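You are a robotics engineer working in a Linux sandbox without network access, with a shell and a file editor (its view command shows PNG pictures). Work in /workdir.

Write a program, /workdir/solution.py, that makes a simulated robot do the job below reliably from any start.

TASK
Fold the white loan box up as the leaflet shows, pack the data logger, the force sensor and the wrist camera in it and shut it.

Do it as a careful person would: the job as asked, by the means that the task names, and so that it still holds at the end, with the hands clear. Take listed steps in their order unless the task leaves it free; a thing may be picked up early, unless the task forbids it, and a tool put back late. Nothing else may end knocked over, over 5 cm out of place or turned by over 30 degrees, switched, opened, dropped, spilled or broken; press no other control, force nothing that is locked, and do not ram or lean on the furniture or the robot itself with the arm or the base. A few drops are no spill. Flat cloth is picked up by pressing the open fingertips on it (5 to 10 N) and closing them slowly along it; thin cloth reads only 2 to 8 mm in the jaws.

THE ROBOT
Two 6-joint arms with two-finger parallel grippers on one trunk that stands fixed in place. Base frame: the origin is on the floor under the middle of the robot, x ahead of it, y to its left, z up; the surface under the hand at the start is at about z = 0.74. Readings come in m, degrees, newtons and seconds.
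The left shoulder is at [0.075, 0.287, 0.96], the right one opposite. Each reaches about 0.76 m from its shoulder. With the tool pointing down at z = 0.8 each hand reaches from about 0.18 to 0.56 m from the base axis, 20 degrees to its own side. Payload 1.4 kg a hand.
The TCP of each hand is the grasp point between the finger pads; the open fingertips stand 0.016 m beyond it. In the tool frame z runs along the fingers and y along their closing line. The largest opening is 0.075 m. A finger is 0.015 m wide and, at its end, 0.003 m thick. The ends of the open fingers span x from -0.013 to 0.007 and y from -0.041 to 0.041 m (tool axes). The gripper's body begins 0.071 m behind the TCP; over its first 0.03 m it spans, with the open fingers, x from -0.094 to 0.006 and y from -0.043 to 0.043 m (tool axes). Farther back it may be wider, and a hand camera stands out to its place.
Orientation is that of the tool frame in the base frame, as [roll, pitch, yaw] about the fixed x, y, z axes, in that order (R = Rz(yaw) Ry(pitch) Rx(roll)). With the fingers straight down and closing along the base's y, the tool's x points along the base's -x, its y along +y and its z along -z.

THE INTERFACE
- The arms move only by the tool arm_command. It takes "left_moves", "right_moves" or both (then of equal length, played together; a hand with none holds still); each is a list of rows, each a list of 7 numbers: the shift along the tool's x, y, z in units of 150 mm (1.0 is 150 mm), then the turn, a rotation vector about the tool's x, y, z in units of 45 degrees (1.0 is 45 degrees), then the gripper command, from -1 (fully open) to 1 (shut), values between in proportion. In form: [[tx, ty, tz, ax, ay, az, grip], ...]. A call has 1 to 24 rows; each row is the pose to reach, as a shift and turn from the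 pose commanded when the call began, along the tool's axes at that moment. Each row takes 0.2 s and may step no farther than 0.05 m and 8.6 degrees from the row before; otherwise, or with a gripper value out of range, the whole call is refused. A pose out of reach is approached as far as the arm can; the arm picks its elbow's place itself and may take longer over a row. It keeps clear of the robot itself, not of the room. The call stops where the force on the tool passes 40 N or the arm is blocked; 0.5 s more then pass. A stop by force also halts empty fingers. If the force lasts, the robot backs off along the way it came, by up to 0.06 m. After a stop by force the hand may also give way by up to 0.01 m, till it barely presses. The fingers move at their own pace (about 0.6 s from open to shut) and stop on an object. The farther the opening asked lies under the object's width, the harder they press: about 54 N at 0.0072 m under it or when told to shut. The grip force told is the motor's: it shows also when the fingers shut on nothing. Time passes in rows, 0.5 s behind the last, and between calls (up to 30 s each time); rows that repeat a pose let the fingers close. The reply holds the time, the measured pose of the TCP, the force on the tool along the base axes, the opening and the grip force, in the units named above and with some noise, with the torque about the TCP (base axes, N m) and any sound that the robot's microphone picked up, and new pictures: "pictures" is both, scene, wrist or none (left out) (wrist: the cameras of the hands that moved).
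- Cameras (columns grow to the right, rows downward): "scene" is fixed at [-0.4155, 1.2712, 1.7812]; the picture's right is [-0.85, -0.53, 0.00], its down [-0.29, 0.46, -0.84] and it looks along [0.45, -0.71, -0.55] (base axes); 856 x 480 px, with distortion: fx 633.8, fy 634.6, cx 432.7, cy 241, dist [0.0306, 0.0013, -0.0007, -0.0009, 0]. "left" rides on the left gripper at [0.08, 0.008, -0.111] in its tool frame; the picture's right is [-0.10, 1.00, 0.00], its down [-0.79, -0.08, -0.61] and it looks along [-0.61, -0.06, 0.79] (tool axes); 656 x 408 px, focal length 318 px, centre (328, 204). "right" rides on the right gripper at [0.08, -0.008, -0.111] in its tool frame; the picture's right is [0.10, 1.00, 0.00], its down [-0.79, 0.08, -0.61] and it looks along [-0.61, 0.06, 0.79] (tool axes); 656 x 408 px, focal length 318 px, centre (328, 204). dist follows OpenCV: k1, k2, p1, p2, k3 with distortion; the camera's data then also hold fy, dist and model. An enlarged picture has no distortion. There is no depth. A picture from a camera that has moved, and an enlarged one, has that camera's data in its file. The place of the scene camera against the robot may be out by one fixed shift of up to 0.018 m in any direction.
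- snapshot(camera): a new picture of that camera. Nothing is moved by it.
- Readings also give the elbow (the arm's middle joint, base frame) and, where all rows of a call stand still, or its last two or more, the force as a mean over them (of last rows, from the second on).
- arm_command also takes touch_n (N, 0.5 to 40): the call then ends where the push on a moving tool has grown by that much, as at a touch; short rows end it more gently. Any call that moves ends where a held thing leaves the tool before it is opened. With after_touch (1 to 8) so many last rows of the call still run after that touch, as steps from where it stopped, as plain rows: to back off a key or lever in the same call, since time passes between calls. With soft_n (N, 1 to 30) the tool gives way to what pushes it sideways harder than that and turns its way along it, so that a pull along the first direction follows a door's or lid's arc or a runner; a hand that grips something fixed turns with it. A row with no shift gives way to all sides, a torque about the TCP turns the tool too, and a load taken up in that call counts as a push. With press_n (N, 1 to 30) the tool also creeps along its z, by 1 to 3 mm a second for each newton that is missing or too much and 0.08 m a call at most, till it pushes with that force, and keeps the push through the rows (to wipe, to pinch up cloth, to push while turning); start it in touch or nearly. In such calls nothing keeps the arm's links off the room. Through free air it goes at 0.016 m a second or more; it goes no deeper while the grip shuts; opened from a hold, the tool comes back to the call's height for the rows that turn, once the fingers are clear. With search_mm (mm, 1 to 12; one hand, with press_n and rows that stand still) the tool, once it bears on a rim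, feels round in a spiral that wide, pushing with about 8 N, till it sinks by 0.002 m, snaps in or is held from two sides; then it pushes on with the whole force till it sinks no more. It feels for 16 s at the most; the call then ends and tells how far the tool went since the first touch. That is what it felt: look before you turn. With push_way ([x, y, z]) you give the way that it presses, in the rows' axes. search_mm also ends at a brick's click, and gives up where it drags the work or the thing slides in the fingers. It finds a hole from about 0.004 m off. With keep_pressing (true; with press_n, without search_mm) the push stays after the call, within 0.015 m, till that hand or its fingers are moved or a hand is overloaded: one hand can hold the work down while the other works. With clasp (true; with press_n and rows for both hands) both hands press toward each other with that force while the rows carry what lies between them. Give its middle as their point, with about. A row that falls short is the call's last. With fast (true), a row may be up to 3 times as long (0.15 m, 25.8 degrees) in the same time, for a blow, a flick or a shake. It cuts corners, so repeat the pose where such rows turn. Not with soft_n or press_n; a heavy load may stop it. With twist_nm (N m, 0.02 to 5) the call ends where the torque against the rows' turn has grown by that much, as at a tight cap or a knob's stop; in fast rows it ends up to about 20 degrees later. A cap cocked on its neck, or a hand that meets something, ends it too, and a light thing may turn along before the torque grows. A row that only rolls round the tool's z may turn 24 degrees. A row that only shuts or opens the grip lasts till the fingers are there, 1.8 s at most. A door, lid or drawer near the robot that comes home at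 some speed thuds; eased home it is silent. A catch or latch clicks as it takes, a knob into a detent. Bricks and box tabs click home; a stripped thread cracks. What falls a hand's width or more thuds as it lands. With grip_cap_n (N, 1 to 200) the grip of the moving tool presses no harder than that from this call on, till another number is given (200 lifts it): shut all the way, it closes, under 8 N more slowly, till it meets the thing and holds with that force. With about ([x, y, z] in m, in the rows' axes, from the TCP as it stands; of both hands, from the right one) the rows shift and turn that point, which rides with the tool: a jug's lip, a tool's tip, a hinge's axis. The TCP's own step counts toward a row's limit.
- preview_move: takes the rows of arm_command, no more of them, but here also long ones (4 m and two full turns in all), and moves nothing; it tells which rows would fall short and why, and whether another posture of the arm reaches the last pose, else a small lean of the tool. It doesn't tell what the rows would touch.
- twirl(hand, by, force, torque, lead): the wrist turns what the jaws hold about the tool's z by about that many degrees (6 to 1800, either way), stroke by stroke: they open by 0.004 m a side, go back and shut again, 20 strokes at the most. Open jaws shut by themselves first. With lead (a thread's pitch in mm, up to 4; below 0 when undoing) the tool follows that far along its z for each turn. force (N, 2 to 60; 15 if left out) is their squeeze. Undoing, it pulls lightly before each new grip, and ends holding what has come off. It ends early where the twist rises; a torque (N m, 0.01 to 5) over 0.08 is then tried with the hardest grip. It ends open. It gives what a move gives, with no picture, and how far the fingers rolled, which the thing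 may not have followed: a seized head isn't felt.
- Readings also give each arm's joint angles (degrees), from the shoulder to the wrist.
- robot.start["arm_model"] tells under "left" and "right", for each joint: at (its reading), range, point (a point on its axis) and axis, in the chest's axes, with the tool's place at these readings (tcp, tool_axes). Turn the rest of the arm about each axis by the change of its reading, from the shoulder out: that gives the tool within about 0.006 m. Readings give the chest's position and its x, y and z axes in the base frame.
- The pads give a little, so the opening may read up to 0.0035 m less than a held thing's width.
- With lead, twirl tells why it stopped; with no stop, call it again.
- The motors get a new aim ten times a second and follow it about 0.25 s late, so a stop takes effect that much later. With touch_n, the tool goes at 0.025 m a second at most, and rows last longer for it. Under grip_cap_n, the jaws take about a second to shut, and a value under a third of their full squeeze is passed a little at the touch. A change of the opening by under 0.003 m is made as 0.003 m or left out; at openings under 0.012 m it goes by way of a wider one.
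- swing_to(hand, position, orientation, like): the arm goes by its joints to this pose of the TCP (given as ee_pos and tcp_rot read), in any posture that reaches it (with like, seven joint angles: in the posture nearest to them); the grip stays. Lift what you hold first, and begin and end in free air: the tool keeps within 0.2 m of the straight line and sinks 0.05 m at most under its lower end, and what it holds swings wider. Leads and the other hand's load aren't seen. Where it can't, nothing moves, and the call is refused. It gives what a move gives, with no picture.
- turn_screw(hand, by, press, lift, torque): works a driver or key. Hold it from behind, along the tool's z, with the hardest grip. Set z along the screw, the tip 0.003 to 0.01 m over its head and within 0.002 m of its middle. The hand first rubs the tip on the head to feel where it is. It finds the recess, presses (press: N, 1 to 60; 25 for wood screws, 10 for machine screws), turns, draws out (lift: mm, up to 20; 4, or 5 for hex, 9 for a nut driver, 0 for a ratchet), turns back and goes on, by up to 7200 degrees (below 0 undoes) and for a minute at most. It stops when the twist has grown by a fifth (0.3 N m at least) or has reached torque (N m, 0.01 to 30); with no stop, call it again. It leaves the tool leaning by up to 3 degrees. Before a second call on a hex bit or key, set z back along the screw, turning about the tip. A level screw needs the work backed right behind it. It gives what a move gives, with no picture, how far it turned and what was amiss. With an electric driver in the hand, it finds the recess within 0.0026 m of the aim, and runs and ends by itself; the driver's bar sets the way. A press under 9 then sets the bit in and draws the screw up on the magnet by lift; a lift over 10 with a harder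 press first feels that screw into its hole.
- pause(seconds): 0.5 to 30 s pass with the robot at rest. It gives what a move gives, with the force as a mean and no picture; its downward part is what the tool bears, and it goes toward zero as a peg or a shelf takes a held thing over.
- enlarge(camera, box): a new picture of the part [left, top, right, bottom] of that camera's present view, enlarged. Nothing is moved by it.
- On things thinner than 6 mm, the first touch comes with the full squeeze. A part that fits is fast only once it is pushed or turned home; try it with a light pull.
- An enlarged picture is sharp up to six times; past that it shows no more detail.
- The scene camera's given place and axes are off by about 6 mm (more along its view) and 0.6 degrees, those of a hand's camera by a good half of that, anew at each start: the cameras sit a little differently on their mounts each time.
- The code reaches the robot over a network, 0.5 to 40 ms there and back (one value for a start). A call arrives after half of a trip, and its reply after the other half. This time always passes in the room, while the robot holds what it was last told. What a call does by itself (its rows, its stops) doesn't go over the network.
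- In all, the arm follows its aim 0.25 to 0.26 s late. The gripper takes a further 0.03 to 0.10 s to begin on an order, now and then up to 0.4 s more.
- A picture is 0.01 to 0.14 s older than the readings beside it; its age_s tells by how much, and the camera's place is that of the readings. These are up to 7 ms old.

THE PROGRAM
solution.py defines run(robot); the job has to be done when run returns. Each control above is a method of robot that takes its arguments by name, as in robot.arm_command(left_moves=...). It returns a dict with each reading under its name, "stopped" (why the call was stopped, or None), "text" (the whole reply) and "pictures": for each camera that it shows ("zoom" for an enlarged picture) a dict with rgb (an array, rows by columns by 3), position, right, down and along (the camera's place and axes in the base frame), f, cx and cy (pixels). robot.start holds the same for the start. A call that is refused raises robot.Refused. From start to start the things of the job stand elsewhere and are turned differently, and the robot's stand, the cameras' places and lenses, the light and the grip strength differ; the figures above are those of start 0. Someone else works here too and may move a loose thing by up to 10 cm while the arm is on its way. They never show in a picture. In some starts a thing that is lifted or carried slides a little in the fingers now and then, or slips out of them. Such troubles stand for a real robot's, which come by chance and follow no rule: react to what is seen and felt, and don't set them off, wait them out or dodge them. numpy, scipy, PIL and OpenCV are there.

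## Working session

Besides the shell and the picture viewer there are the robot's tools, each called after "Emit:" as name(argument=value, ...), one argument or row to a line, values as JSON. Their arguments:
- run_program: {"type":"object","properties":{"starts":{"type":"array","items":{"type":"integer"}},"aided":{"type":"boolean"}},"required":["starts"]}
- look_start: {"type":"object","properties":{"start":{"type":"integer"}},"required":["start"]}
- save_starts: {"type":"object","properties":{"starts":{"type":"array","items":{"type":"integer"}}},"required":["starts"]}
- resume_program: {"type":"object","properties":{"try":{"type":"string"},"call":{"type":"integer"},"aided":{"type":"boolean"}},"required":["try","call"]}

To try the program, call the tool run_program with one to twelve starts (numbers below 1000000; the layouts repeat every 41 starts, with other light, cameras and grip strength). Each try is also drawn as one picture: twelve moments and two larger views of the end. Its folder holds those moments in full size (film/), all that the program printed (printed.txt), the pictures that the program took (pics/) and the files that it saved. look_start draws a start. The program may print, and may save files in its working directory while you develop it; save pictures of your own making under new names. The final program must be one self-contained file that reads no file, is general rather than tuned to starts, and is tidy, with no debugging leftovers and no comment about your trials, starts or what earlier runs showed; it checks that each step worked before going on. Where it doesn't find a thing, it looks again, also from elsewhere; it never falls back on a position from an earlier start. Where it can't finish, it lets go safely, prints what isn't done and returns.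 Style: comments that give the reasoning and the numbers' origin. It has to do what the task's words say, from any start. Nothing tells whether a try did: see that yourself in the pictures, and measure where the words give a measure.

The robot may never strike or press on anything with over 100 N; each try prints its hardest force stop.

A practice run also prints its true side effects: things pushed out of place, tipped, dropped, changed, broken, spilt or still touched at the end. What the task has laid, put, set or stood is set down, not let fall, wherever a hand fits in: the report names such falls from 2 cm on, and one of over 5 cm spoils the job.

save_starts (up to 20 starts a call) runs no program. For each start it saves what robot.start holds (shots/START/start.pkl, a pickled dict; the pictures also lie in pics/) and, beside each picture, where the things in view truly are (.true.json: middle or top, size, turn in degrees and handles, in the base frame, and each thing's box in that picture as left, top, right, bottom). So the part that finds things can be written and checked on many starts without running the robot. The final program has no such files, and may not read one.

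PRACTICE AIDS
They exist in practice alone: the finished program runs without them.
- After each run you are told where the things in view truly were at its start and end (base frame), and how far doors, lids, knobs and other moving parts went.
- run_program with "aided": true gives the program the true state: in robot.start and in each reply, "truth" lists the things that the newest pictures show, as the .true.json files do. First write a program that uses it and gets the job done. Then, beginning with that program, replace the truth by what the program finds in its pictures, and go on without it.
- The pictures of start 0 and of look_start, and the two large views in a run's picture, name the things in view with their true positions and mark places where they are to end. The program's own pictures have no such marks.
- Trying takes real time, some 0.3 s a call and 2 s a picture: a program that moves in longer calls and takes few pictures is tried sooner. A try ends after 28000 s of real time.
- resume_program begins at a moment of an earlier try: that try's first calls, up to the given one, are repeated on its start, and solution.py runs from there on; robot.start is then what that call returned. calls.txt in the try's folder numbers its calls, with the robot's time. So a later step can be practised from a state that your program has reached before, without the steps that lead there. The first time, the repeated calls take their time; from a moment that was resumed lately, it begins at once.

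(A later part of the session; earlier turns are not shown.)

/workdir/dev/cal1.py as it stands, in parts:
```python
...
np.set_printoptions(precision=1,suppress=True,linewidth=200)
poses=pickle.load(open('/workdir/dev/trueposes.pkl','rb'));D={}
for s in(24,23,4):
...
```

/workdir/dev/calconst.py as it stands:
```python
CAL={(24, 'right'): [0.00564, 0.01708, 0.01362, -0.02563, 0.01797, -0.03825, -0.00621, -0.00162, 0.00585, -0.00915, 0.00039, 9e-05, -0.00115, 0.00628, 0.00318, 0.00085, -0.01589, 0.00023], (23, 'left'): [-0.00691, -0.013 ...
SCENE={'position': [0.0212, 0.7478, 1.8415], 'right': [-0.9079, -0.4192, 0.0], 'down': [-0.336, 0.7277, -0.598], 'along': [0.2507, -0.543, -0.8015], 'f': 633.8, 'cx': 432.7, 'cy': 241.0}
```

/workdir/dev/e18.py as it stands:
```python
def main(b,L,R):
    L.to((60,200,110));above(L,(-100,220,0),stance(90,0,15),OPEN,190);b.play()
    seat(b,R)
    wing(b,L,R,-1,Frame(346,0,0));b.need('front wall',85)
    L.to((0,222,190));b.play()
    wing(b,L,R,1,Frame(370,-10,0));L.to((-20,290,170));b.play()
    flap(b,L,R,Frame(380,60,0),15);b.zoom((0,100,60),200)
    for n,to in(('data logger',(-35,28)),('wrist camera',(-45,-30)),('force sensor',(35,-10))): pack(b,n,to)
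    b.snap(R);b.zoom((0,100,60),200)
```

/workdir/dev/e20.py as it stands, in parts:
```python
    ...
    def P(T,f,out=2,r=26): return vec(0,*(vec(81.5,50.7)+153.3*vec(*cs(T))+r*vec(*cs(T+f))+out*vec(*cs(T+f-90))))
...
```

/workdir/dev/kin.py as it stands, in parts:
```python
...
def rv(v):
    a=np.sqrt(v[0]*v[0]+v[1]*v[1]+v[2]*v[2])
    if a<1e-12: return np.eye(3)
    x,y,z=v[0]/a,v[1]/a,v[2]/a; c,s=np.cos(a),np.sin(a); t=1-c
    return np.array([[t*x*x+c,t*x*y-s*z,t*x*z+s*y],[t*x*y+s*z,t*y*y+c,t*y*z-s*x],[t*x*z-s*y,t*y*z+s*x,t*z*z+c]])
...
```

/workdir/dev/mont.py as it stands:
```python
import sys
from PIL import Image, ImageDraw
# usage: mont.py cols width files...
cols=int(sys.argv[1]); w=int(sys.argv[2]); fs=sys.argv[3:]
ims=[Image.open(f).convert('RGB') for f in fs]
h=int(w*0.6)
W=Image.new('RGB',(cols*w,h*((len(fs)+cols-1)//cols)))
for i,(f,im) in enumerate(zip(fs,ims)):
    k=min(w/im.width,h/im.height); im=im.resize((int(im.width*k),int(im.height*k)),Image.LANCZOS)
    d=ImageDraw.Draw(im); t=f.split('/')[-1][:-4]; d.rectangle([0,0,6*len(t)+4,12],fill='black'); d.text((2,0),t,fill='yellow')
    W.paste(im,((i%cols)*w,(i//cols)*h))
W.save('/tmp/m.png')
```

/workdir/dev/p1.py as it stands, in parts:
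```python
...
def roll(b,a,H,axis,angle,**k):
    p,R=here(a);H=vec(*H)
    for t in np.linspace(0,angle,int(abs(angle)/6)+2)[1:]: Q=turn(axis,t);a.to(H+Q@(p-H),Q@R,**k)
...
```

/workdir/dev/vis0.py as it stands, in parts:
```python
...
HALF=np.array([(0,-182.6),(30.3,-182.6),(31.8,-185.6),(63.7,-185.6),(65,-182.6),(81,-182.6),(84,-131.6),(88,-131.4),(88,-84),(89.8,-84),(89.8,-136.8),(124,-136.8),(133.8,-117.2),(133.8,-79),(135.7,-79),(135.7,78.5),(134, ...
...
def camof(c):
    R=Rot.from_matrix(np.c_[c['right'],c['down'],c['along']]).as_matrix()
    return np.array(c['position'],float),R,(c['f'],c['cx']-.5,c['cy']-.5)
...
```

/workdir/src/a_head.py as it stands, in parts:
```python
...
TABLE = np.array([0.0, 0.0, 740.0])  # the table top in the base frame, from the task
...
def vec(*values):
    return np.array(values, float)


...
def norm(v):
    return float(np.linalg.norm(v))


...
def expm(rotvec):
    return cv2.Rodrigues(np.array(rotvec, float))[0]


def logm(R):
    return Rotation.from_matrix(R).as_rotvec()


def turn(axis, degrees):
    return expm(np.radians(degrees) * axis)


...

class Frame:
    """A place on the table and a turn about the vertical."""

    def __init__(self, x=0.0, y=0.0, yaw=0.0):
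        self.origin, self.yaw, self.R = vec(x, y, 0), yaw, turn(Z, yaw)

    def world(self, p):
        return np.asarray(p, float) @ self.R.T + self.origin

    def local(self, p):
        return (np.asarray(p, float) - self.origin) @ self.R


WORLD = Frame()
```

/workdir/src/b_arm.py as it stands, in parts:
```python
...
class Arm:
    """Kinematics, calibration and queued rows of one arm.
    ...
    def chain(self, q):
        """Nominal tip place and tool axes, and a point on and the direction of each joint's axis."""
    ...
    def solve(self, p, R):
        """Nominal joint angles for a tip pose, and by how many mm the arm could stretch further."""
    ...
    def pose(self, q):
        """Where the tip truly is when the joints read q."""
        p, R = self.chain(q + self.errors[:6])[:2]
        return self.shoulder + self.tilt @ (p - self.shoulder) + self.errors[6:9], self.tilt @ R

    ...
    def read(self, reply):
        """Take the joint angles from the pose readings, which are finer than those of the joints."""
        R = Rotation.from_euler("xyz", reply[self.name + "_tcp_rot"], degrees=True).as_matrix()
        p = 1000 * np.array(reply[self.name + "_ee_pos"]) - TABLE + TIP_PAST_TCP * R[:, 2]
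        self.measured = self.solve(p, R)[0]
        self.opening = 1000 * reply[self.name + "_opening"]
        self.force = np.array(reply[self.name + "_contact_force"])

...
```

View /tmp/m.png

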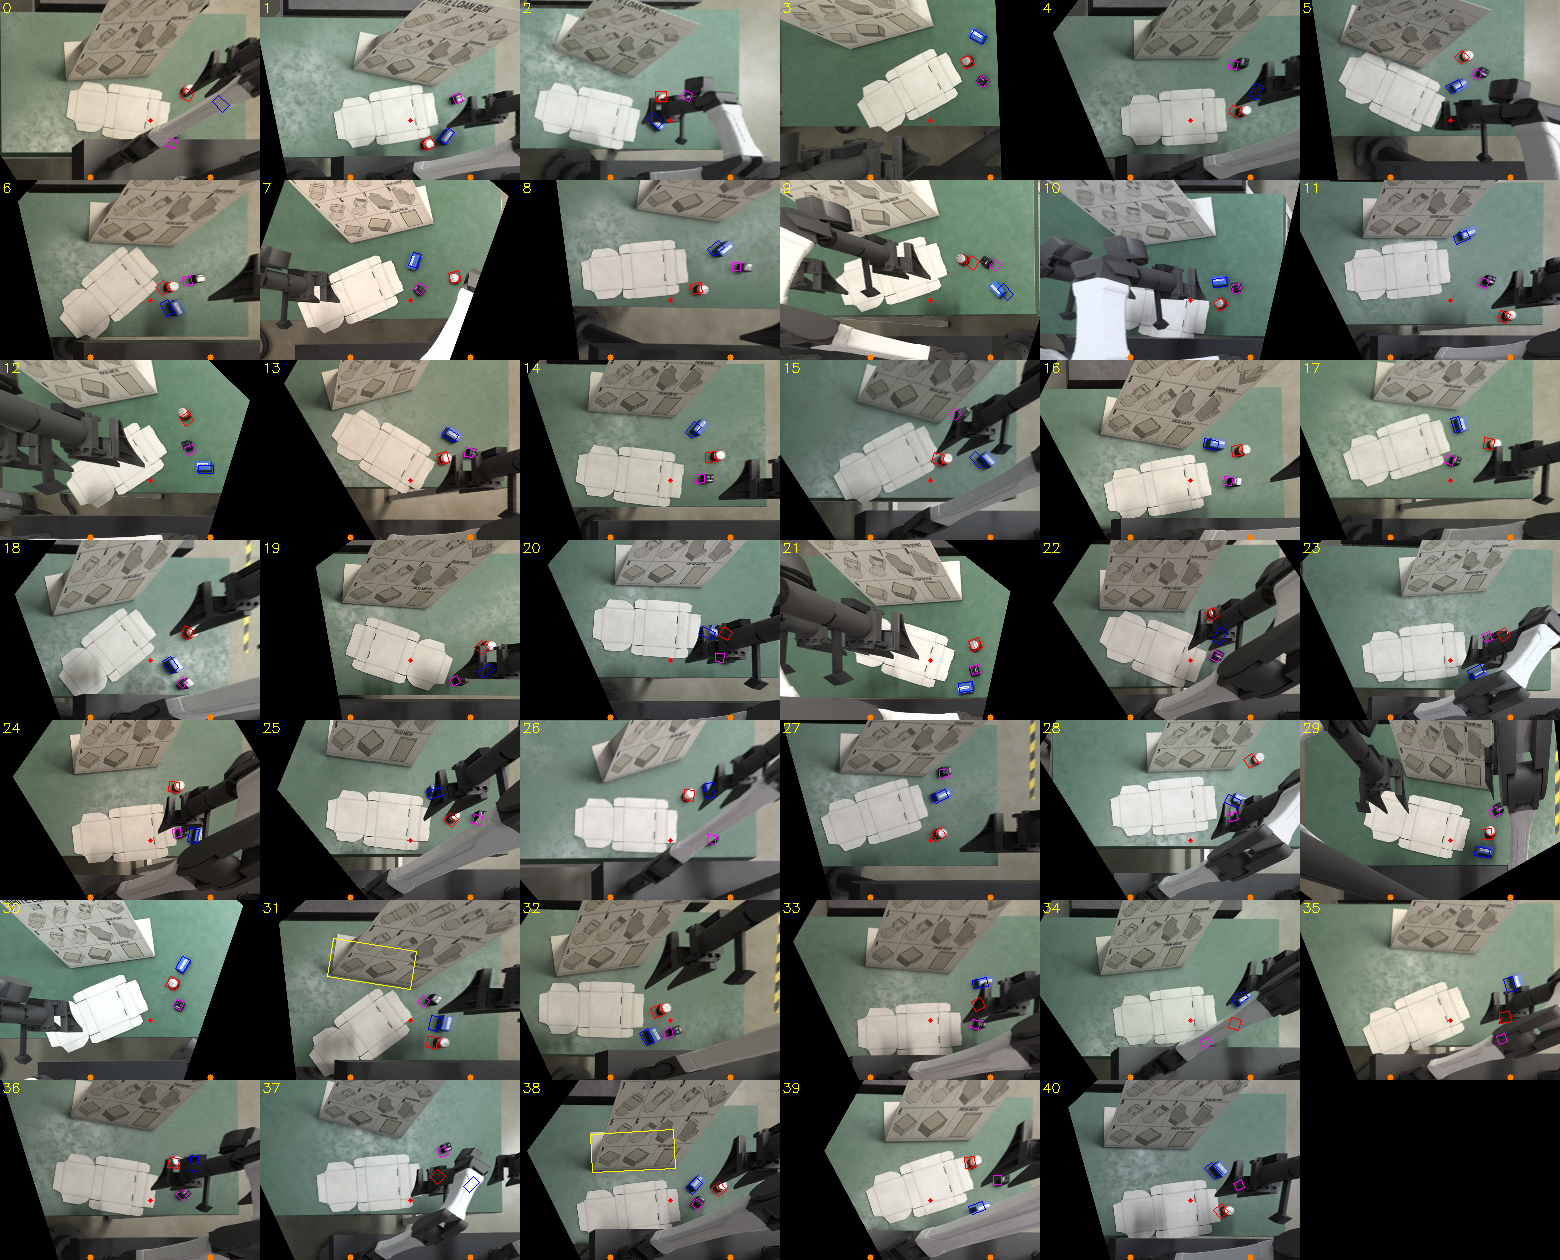

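```bash
cd /workdir
cat > dev/col.py <<'E'
import pickle,numpy as np,cv2
exec(open('dev/kin.py').read());exec(open('dev/vis0.py').read())
T=pickle.load(open('dev/trueposes.pkl','rb'));rows=[];ims=[]
for i in range(41):
    st=pickle.load(open('shots/%d/start.pkl'%i,'rb'))
    for h in('left','right'):
        c=st['pictures'][h];p,R,K=camof(c);f=cv2.GaussianBlur(c['rgb'].astype('f4'),(0,0),1)+4
        o,yaw=T[i];P=np.vstack([HALF,HALF[::-1]*[-1,1]]);P=np.c_[P,0*P[:,0]]@rv([0,0,yaw]).T+[o[0],o[1],.74]
        yy,xx=np.mgrid[:408,:656];d=np.stack([(xx-K[1])/K[0],(yy-K[2])/K[0],1+0*xx],-1)@R.T;W=p+d*((.74-p[2])/np.minimum(d[...,2:],-1e-3))
        m=np.zeros((1000,1600),'u1');cv2.fillPoly(m,[np.int32(np.c_[P[:,1]*1000+800,P[:,0]*1000])],1)
        look=lambda m:m[np.clip(W[...,0]*1000,0,999).astype(int),np.clip(W[...,1]*1000+800,0,1599).astype(int)]>0
        free=(yy<150)|(np.abs(xx-328)>230)
        card=look(cv2.erode(m,np.ones((70,70))))&free;tab=~look(cv2.dilate(m,np.ones((80,80))))&free&(W[...,0]>.35)&(W[...,0]<.52)&(W[...,1]>-.3)&(W[...,1]<.6)
        a=np.log(f[...,1]/f[...,0]);bb=np.log(f[...,2]/f[...,1]);g=(yy>370)&(np.abs(xx-328)<100)
        s=lambda m:[np.median(a[m]),np.median(bb[m]),np.median(f[...,1][m]),*np.percentile(a[m],(3,97))] if m.sum()>500 else [np.nan]*5
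        rows.append(s(card)+s(tab)+s(g)[:3])
r=np.array(rows);np.set_printoptions(precision=2,suppress=True,linewidth=200)
print('card a b G lo hi | table | gripper');print(np.nanpercentile(r,(0,5,50,95,100),axis=0))
print(np.nanpercentile(np.c_[r[:,5]-r[:,0],r[:,6]-r[:,1],r[:,10]-r[:,0],r[:,11]-r[:,1],r[:,5]-r[:,10],r[:,8]-r[:,10]],(0,5,50,95,100),axis=0))
print({k:v for k,v in c.items() if k!='rgb'})
E
python3 dev/col.py; python3 dev/mont.py 4 400 $(for i in 3 5 9 13 19 20 24 27 30 31 33 38; do ls shots/$i/pics/*left.png; done)
```

```text
card a b G lo hi | table | gripper
[[ -0.1   -0.12 144.57  -0.11  -0.09   0.07  -0.26  80.27  -0.86   0.15  -0.11  -0.09  26.99]
 [ -0.08  -0.09 182.16  -0.08  -0.07   0.1   -0.2   93.38  -0.79   0.18  -0.08  -0.07  31.9 ]
 [ -0.01  -0.05 205.64  -0.02  -0.01   0.18  -0.13 124.7    0.05   0.27  -0.01  -0.01  38.87]
 [  0.03   0.02 253.83   0.02   0.03   0.3   -0.04 158.48   0.24   0.47   0.04   0.05  50.83]
 [  0.14   0.04 258.58   0.13   0.14   0.33  -0.02 178.15   0.28   0.58   0.17   0.09  61.72]]
[[ 0.13 -0.16 -0.05 -0.04  0.13 -0.85]
 [ 0.14 -0.13 -0.01  0.02  0.14 -0.72]
 [ 0.18 -0.07  0.    0.03  0.19  0.08]
 [ 0.27 -0.04  0.01  0.04  0.3   0.21]
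 [ 0.31 -0.03  0.03  0.06  0.31  0.27]]
{'position': array([ 0.24, -0.24,  1.08]), 'right': array([-0.1 ,  0.99,  0.01]), 'down': array([0.79, 0.08, 0.61]), 'along': array([ 0.61,  0.07, -0.79]), 'f': 318.1, 'cx': 328.0, 'cy': 204.0, 'age_s': 0.029}
```

View /tmp/m.png

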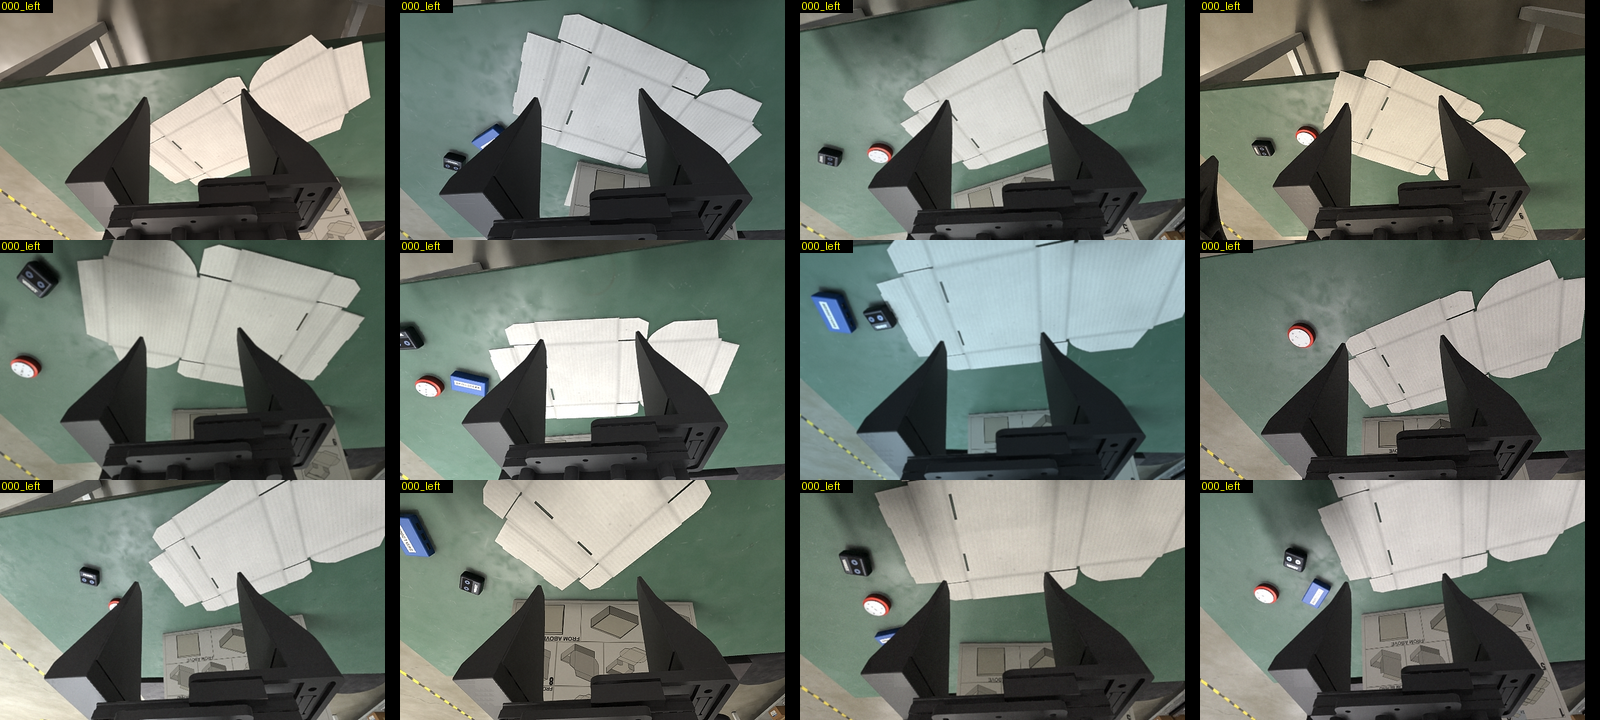

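```bash
cd /workdir && python3 - <<'E'
import numpy as np
np.set_printoptions(precision=1,suppress=True,linewidth=200)
exec(open('dev/calconst.py').read())
for k,c in CAL.items(): c=np.array(c);print(k,np.degrees(c[:6]),'cam',c[6:9]*1e3,np.degrees(c[9:12]),'base',c[12:15]*1e3,np.degrees(c[15:18]))
E
cat > src/d_model.py <<'E'


# ---------------------------------------------------------------- the box

def mirrored(half):
    return half + [(-u, v) for u, v in half[::-1]]


# The flat blank, measured in pictures: u across it, away from the robot, v toward the lid, from the
# middle of the base. Each panel has its parent, the foot of its crease and its outline.
CARD, SIDE, END, WALL, LID, WING = 3.0, 86.5, 81.5, 49.2, 153.3, 82.0
PANELS = {
    "base": (None, None, mirrored([(SIDE, -END), (SIDE, END)])),
    "front": ("base", (0, -END), mirrored([(88, -130.7), (88, -END)])),
    "top": ("front", (0, -130.7), mirrored([(84, -137.4), (84, -130.7)])),
    "inner": ("top", (0, -137.4), mirrored([(30.3, -182.6), (31.8, -185.6), (63.7, -185.6), (65, -182.6),
                                            (81, -182.6), (84, -137.4)])),
    "back": ("base", (0, END), mirrored([(87, END), (87, 130.7)])),
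    "lid": ("back", (0, 130.7), mirrored([(83.2, 130.7), (83.2, 284)])),
    "flap": ("lid", (0, 284), mirrored([(77.8, 284), (65.8, 324.3)])),
    "far side": ("base", (SIDE, 0), [(SIDE, -78.3), (135.7, -78.3), (135.7, 78.3), (SIDE, 78.3)]),
    "far front ear": ("far side", (0, -78.3),
                      [(89.8, -136.8), (124, -136.8), (133.8, -117.2), (133.8, -78.3), (89.8, -78.3)]),
    "far back ear": ("far side", (0, 78.3),
                     [(89.8, 78.3), (133.8, 78.3), (133.8, 114.8), (124.3, 134.2), (89.8, 134.2)]),
    "far wing": ("lid", (WING, 0), [(WING, 135.8), (96.5, 142.8), (106.3, 152.2), (115.3, 165.5),
                                    (123.7, 182), (123.7, 261.4), (WING, 276.8)]),
}
PANELS.update({name.replace("far", "near"):
               (parent.replace("far", "near"), (-foot[0], foot[1]), [(-u, v) for u, v in outline[::-1]])
               for name, (parent, foot, outline) in PANELS.items() if "far" in name})


def rim(outline, step=6.0):
    """Points along an outline that runs anticlockwise, and the outward direction at each."""
    points, normals = [], []
    for a, b in zip(np.array(outline), np.roll(outline, -1, 0)):
        count = int(norm(b - a) / step)
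        points += [(*(a + (b - a) * (i + 0.5) / count), CARD / 2) for i in range(count)]
        normals += [np.cross((*(b - a), 0), Z) / norm(b - a)] * count
    return np.array(points), np.array(normals)


RIMS = {name: rim(outline) for name, (_, _, outline) in PANELS.items()}


def panel_frames(frame, folds):
    """Where each panel lies when the creases stand at the angles in `folds` (0 if left out)."""
    frames = {"base": frame}
    for name, (parent, foot, _) in list(PANELS.items())[1:]:
        hinge, R = vec(*foot, CARD / 2), turn(np.cross((*foot, 0), Z) / norm(foot), folds.get(name, 0.0))
        frames[name] = Frame(frames[parent].world(hinge - R @ hinge), frames[parent].R @ R)
    return frames


def edge_points(frames, eye):
    """The rims of those faces of the card that are turned toward `eye`."""
    return np.vstack([frame.world(RIMS[name][0] + np.sign(frame.local(eye)[2]) * CARD / 2 * Z)
                      for name, frame in frames.items()])
E
cat > src/e_view.py <<'E'


# ---------------------------------------------------------------- seeing

def ramp(values, low, high):
    return np.clip((values - low) / (high - low), 0, 1)


def sample(image, pixels):
    """The image at (..., 2) pixel places; 0 outside it."""
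    flat = np.float32(pixels).reshape(-1, pixels.shape[-2], 2)
    return cv2.remap(image, flat, None, cv2.INTER_LINEAR).reshape(pixels.shape[:-1])


class View:
    """A hand camera's picture, sorted into green table and white card."""

    def __init__(self, arm, picture):
        self.arm, self.q = arm, arm.measured
        p, R = arm.chain(self.q)[:2]
        axes = np.column_stack([picture[key] for key in ("right", "down", "along")])
        self.mount = Frame((1000 * vec(*picture["position"]) - TABLE - p) @ R, R.T @ expm(logm(axes)))
        self.focal, self.centre = picture["f"], vec(picture["cx"], picture["cy"]) - 0.5
        rgb = cv2.GaussianBlur(np.float32(picture["rgb"]), (0, 0), 0.8)
        # The gripper's grey body always fills the foot of the picture, and so gives the colour cast.
        rows, columns = rgb.shape[:2]
        grey = rgb[int(0.91 * rows):, int(0.35 * columns):int(0.65 * columns)].mean((0, 1))
        self.rgb = rgb * (grey.mean() / grey)
        red, green, _ = cv2.split(cv2.GaussianBlur(self.rgb, (0, 0), 1.0))
        # The table is 13 to 30 % greener than red, in glare 5 %; card in deep shade still reads 70.
        self.table = ramp(green - red, 1.5 + 0.02 * green, 3 + 0.06 * green)
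        self.card = ramp(red, 55, 90) * (1 - self.table)
        self.paleness = 2.5 * self.rgb[..., 0] - 1.5 * self.rgb[..., 1]

    def camera(self):
        (p, R), errors = self.arm.pose(self.q), self.arm.errors
        return Frame(p + R @ (self.mount.origin + errors[12:15]), R @ expm(errors[15:]) @ self.mount.R)

    def project(self, points):
        seen = self.camera().local(points)
        return self.focal * seen[..., :2] / np.maximum(seen[..., 2:], 1.0) + self.centre

    def ground(self, pixels, height=0.0):
        """Where the rays through these pixels meet a level plane."""
        camera, slopes = self.camera(), (np.asarray(pixels) - self.centre) / self.focal
        rays = slopes @ camera.R[:, :2].T + camera.R[:, 2]
        return camera.origin + rays * (height - camera.origin[2]) / np.minimum(rays[..., 2:], -1e-3)

    def silhouette(self, frames):
        """Which edge points stand against the background here, and their outward way in the picture."""
        points = edge_points(frames, self.camera().origin)
        outward = np.vstack([RIMS[name][1] @ frame.R.T for name, frame in frames.items()])
        along = np.vstack([np.cross(RIMS[name][1], Z) @ frame.R.T for name, frame in frames.items()])
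        pixels = self.project(points)
        normals = (self.project(points + along) - pixels)[:, ::-1] * [1, -1]
        normals /= np.linalg.norm(normals, axis=1, keepdims=True) + 1e-9
        normals *= np.sign(np.sum(normals * (self.project(points + outward) - pixels), 1, keepdims=True))
        background = np.ones_like(self.card)
        for name, frame in frames.items():
            for face in (0, CARD):
                corners = self.project(frame.world([(u, v, face) for u, v in PANELS[name][2]]))
                cv2.fillPoly(background, [np.int32(corners.clip(-20000, 20000).round())], 0)
        keep = sample(background, pixels + 3 * normals) * sample(background, pixels + 8 * normals) > 0.9
        return np.flatnonzero(keep), normals[keep]

    def find_edges(self, pixels, normals, reach):
        """Along each normal, the sharpest step from card to table; also whether there is one."""
        steps = np.arange(-reach, reach + 0.1, 0.25)
        line, normals = pixels[:, None] + steps[:, None] * normals[:, None], normals[:, None]
        # The card's cut edge is dark and shows up to 8 pixels wide, so the green may begin late.
        beyond = np.maximum(sample(self.table, line + 4 * normals), sample(self.table, line + 9 * normals))
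        drop = sample(self.paleness, line - normals) - sample(self.paleness, line + normals)
        drop *= beyond * sample(self.card, line - 3 * normals) > 0.3
        return line[np.arange(len(line)), drop.argmax(1)], drop.max(1) > 20


def search(views, frame, folds, span, swing):
    """The best of a grid of places on the table round `frame`, within span mm and swing degrees."""
    frames, best = panel_frames(frame, folds), (-np.inf, frame)
    pitch, step = np.clip(span / 10, 4, 12), np.clip(swing / 4, 2, 6)
    offsets = np.arange(-(span // pitch), span // pitch + 1) * pitch
    shifts = np.array([(x, y, 0) for x in offsets for y in offsets])
    rims = []
    for view in views:
        outward = np.vstack([RIMS[name][1] @ panel.R.T for name, panel in frames.items()])
        points = edge_points(frames, view.camera().origin)
        keep = view.silhouette(frames)[0] if folds else np.flatnonzero(FREE_RIM)
        rims.append((view, frame.local(points[keep[::2]]), outward[keep[::2]] @ frame.R * (pitch / 2 + 3)))
    for angle in np.arange(-(swing // step), swing // step + 1) * step:
        trial, score = Frame(frame.origin, turn(Z, angle) @ frame.R), np.zeros(len(shifts))
        for view, points, margin in rims:
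            if len(points):
                inside, outside = (view.project(trial.world(points + way * margin) + shifts[:, None])
                                   for way in (-1, 1))
                score += np.sum(sample(view.card, inside) * sample(view.table, outside)
                                - sample(view.table, inside), 1)
        score -= 0.002 * np.linalg.norm(shifts, axis=1) + 0.01 * abs(angle)  # of equals, the nearest
        if score.max() > best[0]:
            best = score.max(), Frame(trial.origin + shifts[score.argmax()], trial.R)
    return best


class Fit:
    """The box's pose, and the angles of the creases in `loose`, that lay its outline on the pictures."""

    def __init__(self, views, frame, folds, lift=1.0, tilt=0.4, loose=(), reaches=(9, 6, 4, 3)):
        self.start, self.given, self.loose = frame, folds, loose
        spread = vec(20, 20, lift, tilt, tilt, 8, *[15] * len(loose))
        x = np.zeros(len(spread))
        for reach in reaches:
            self.match(views, x, reach)
            for _ in range(3):
                misses = self.misses(x)
                slope = np.column_stack([(self.misses(x + 0.01 * d) - misses) / 0.01 for d in np.eye(len(x))])
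                weighted = slope.T / (1 + (misses / (reach / 4)) ** 2)
                self.information = weighted @ slope + np.diag(10 / spread ** 2)
                x = x - np.linalg.solve(self.information, weighted @ misses + 10 * x / spread ** 2)
        self.frame, self.folds = self.state(x)
        self.hits = int(np.sum(np.abs(self.misses(x)) < 1.5))
        # Points that find no edge may be hidden, but green inside the outline speaks against the fit.
        self.agreement = self.hits / (self.hits + self.against + 1)

    def state(self, x):
        folds = {**self.given, **{name: self.given.get(name, 0) + d for name, d in zip(self.loose, x[6:])}}
        return Frame(self.start.origin + x[:3], expm(np.radians(x[3:6])) @ self.start.R), folds

    def match(self, views, x, reach):
        frames, self.matches, self.against = panel_frames(*self.state(x)), [], 0
        for view in views:
            keep, normals = view.silhouette(frames)
            if len(keep):
                pixels = view.project(edge_points(frames, view.camera().origin)[keep])
                edges, found = view.find_edges(pixels, normals, reach)
                self.matches.append((view, keep[found], normals[found], edges[found]))
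                self.against += np.sum(sample(view.table, pixels - 4 * normals)[~found] > 0.5)

    def misses(self, x):
        frames = panel_frames(*self.state(x))
        return np.concatenate([[]] + [
            np.sum((view.project(edge_points(frames, view.camera().origin)[keep]) - edges) * normals, 1)
            for view, keep, normals, edges in self.matches])
E
cat >> src/d_model.py <<'E'


def on_blank(points, margin=0.0):
    """Which points, in the blank's frame, lie on the flat blank or within `margin` of it."""
    outlines = [np.float32(outline) for _, _, outline in PANELS.values()]
    return np.array([any(cv2.pointPolygonTest(outline, (u, v), True) > -margin for outline in outlines)
                     for u, v, _ in points])


FREE_RIM = ~on_blank(np.vstack([points + 6 * normals for points, normals in RIMS.values()]), 2)
E
python3 - <<'E'
s=open('/workdir/src/a_head.py').read()
i=s.index('class Frame:')
s=s[:i]+'''class Frame:
    """An origin and axes in the world."""

    def __init__(self, origin, R):
        self.origin, self.R, self.yaw = origin, R, np.degrees(np.arctan2(R[1, 0], R[0, 0]))

    def world(self, p):
        return np.asarray(p, float) @ self.R.T + self.origin

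    def local(self, p):
        return (np.asarray(p, float) - self.origin) @ self.R


def spot(x, y, yaw=0.0):
    """A frame that lies on the table."""
    return Frame(vec(x, y, 0), turn(Z, yaw))


WORLD = spot(0, 0)
'''
open('/workdir/src/a_head.py','w').write(s)
E
sed -i 's/Frame(/spot(/g' dev/aid.py dev/e18.py dev/p1.py
cat > dev/lib.py <<'E'
import glob,pickle,json,time,sys
for f in sorted(glob.glob('/workdir/src/*.py')): exec(compile(open(f).read(),f,'exec'))
np.set_printoptions(precision=1,suppress=True,linewidth=200)
TRUE=[spot(o[0]*1000,o[1]*1000,np.degrees(y)) for o,y in (pickle.load(open('/workdir/dev/trueposes.pkl','rb'))[i] for i in range(41))]
def arms(): return [Arm(h,vec(60,y,220)) for h,y in(('left',300),('right',-300))]
def draw(v,frame,folds={},text=''):
    im=np.ascontiguousarray(np.uint8(v.rgb.clip(0,255))[...,::-1]);fr=panel_frames(frame,folds);k,n=v.silhouette(fr)
    if len(k):
        px=v.project(edge_points(fr,v.camera().origin)[k]);e,ok=v.find_edges(px,n,2)
        for p,o in zip(px,ok): cv2.circle(im,tuple(int(c) for c in (p*16).round()),28,(255,0,0) if o else (0,0,255),-1,cv2.LINE_AA,4)
    cv2.putText(im,text,(5,400),0,.9,(0,255,255),2);return im
def montage(ims,cols=4,w=400):
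    ims=[cv2.resize(i,(w,w*i.shape[0]//i.shape[1]),interpolation=cv2.INTER_AREA) for i in ims];ims+=[0*ims[0]]*(-len(ims)%cols)
    cv2.imwrite('/tmp/m.png',np.vstack([np.hstack(ims[i:i+cols]) for i in range(0,len(ims),cols)]))
E
cat > dev/t1.py <<'E'
exec(open('/workdir/dev/lib.py').read())
ims=[]
for i in range(41):
    st=pickle.load(open('/workdir/shots/%d/start.pkl'%i,'rb'));a=arms()[0];a.read(st);v=View(a,st['pictures']['left'])
    t=time.time();s,f=search([v],spot(420,160),{},230,180);t1=time.time();F=Fit([v],f,{},25,5,reaches=(14,10,7,4,3))
    print(i,'%.0f'%s,F.hits,'%.2f'%F.agreement,(F.frame.origin-TRUE[i].origin).round(),np.degrees(logm(F.frame.R@TRUE[i].R.T)).round(),end=' | ')
    if F.agreement<.9:ims.append(draw(v,F.frame,{},str(i)))
print(t1-t,time.time()-t1)
if ims:montage(ims[:12])
E
python3 dev/t1.py
```

```text
(24, 'right') [ 0.3  1.   0.8 -1.5  1.  -2.2] cam [-6.2 -1.6  5.9] [-0.5  0.   0. ] base [-1.1  6.3  3.2] [ 0.  -0.9  0. ]
(23, 'left') [-0.4 -0.8  1.8 -1.4 -1.4 -3.7] cam [ 2.  -2.1 -3.5] [-0.1  0.   0.1] base [ 3.1 -1.2 -0.1] [ 0.5 -0.2  0. ]
(23, 'right') [-0.2  0.2  0.9  3.3  0.8  1.1] cam [-1.3 -1.8  0.4] [0.1 0.2 0.1] base [16.4  4.9 -1.8] [-0.2 -0.6 -0. ]
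(4, 'left') [-0.1 -0.6  1.3  0.1 -0.7  0.5] cam [ 0.3  0.9 -2.4] [ 0.4 -0.2 -0. ] base [ 4.6  1.1 -2. ] [ 0.5 -0.5  0. ]
(4, 'right') [ 0.2 -0.3  1.7  2.3  0.3  4.4] cam [3.4 3.4 0.9] [0.2 0.  0. ] base [17.8  1.5 -0.9] [-0.4 -0.8  0. ]
0 73 161 0.99 [-19. -14.   7.] [-3.  2.  1.] | 1 68 184 0.99 [  6. -24.  10.] [-3. -2. -1.] | 2 37 111 0.99 [-3.  9.  8.] [ 2.  0. -3.] | 3 45 154 0.98 [-2. 10. -1.] [1. 0. 1.] | 4 44 130 0.99 [ 2. -4.  0.] [ 0. -0. -0.] | 5 44 180 0.99 [  8. -17.  15.] [-0. -4. -2.] | 6 61 143 0.99 [-4. -5.  3.] [-2. -0.  2.] | 7 62 130 0.99 [ 1. -4.  1.] [-1.  1.  0.] | 8 36 199 0.99 [-12.   9.  -3.] [-3.  2.  5.] | 9 64 182 0.99 [-1. -6.  3.] [-3.  0.  2.] | 10 47 121 0.99 [ 10. -35.   0.] [-5. -3.  0.] | 11 57 159 0.99 [-14.   8.   3.] [ 2.  3. -1.] | 12 47 143 0.99 [  4. -16.   5.] [-2. -1. -1.] | 13 71 156 0.99 [13. -5.  2.] [ 1. -1. -0.] | 14 67 209 1.00 [0. 4. 1.] [ 1.  1. -2.] | 15 70 151 0.99 [ 3. 12.  4.] [0. 0. 3.] | 16 40 131 0.99 [-7. 23. 12.] [ 3.  2. -1.] | 17 69 191 0.99 [-3. -4.  2.] [-2. -0.  1.] | 18 56 140 0.99 [  6. -16.   8.] [-2. -2. -4.] | 19 88 185 0.99 [ 5. -8.  2.] [-0. -2. -0.] | 20 46 175 0.99 [ 13. -16.  14.] [-2. -4.  1.] | 21 80 165 0.99 [ 10. -12.   1.] [-1. -1. -1.] | 22 41 152 0.99 [-6. -4. -1.] [-1.  1.  1.] | 23 86 203 1.00 [ 3. 13.  2.] [ 1. -0.  3.] | 24 32 112 0.99 [-11.  23.   1.] [ 3.  4. -2.] | 25 54 191 0.99 [ 13. -28.  14.] [-1. -4. -7.] | 26 65 165 0.99 [ 1. 12.  7.] [ 3.  1. -2.] | 27 63 173 0.99 [10. -3. 10.] [-0. -2.  1.] | 28 64 174 0.99 [-11.   2.  -3.] [-1.  2.  1.] | 29 63 195 0.99 [-4.  6. -1.] [ 1.  2. -1.] | 30 56 135 0.99 [-23.  27.   5.] [3. 4. 2.] | 31 47 101 0.99 [-7.  0.  5.] [1. 2. 2.] | 32 67 152 0.99 [11. -5.  6.] [-2. -3. -1.] | 33 42 113 0.99 [-5.  2.  5.] [-0.  1. -1.] | 34 40 155 0.99 [-6.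 -3. -4.] [-2.  2.  5.] | 35 42 124 0.99 [  4. -22.   5.] [-3. -1. -3.] | 36 43 128 0.99 [-8. -3.  5.] [-0.  1.  0.] | 37 41 182 0.99 [ -9. -19.   1.] [-3.  2. -2.] | 38 37 128 0.99 [ 1. -8.  1.] [-1.  0.  1.] | 39 74 193 0.99 [-3.  5. -1.] [-0.  2.  0.] | 40 49 109 0.99 [ 0. 12.  1.] [2. 2. 1.] | 1.1567027568817139 0.10931611061096191
```

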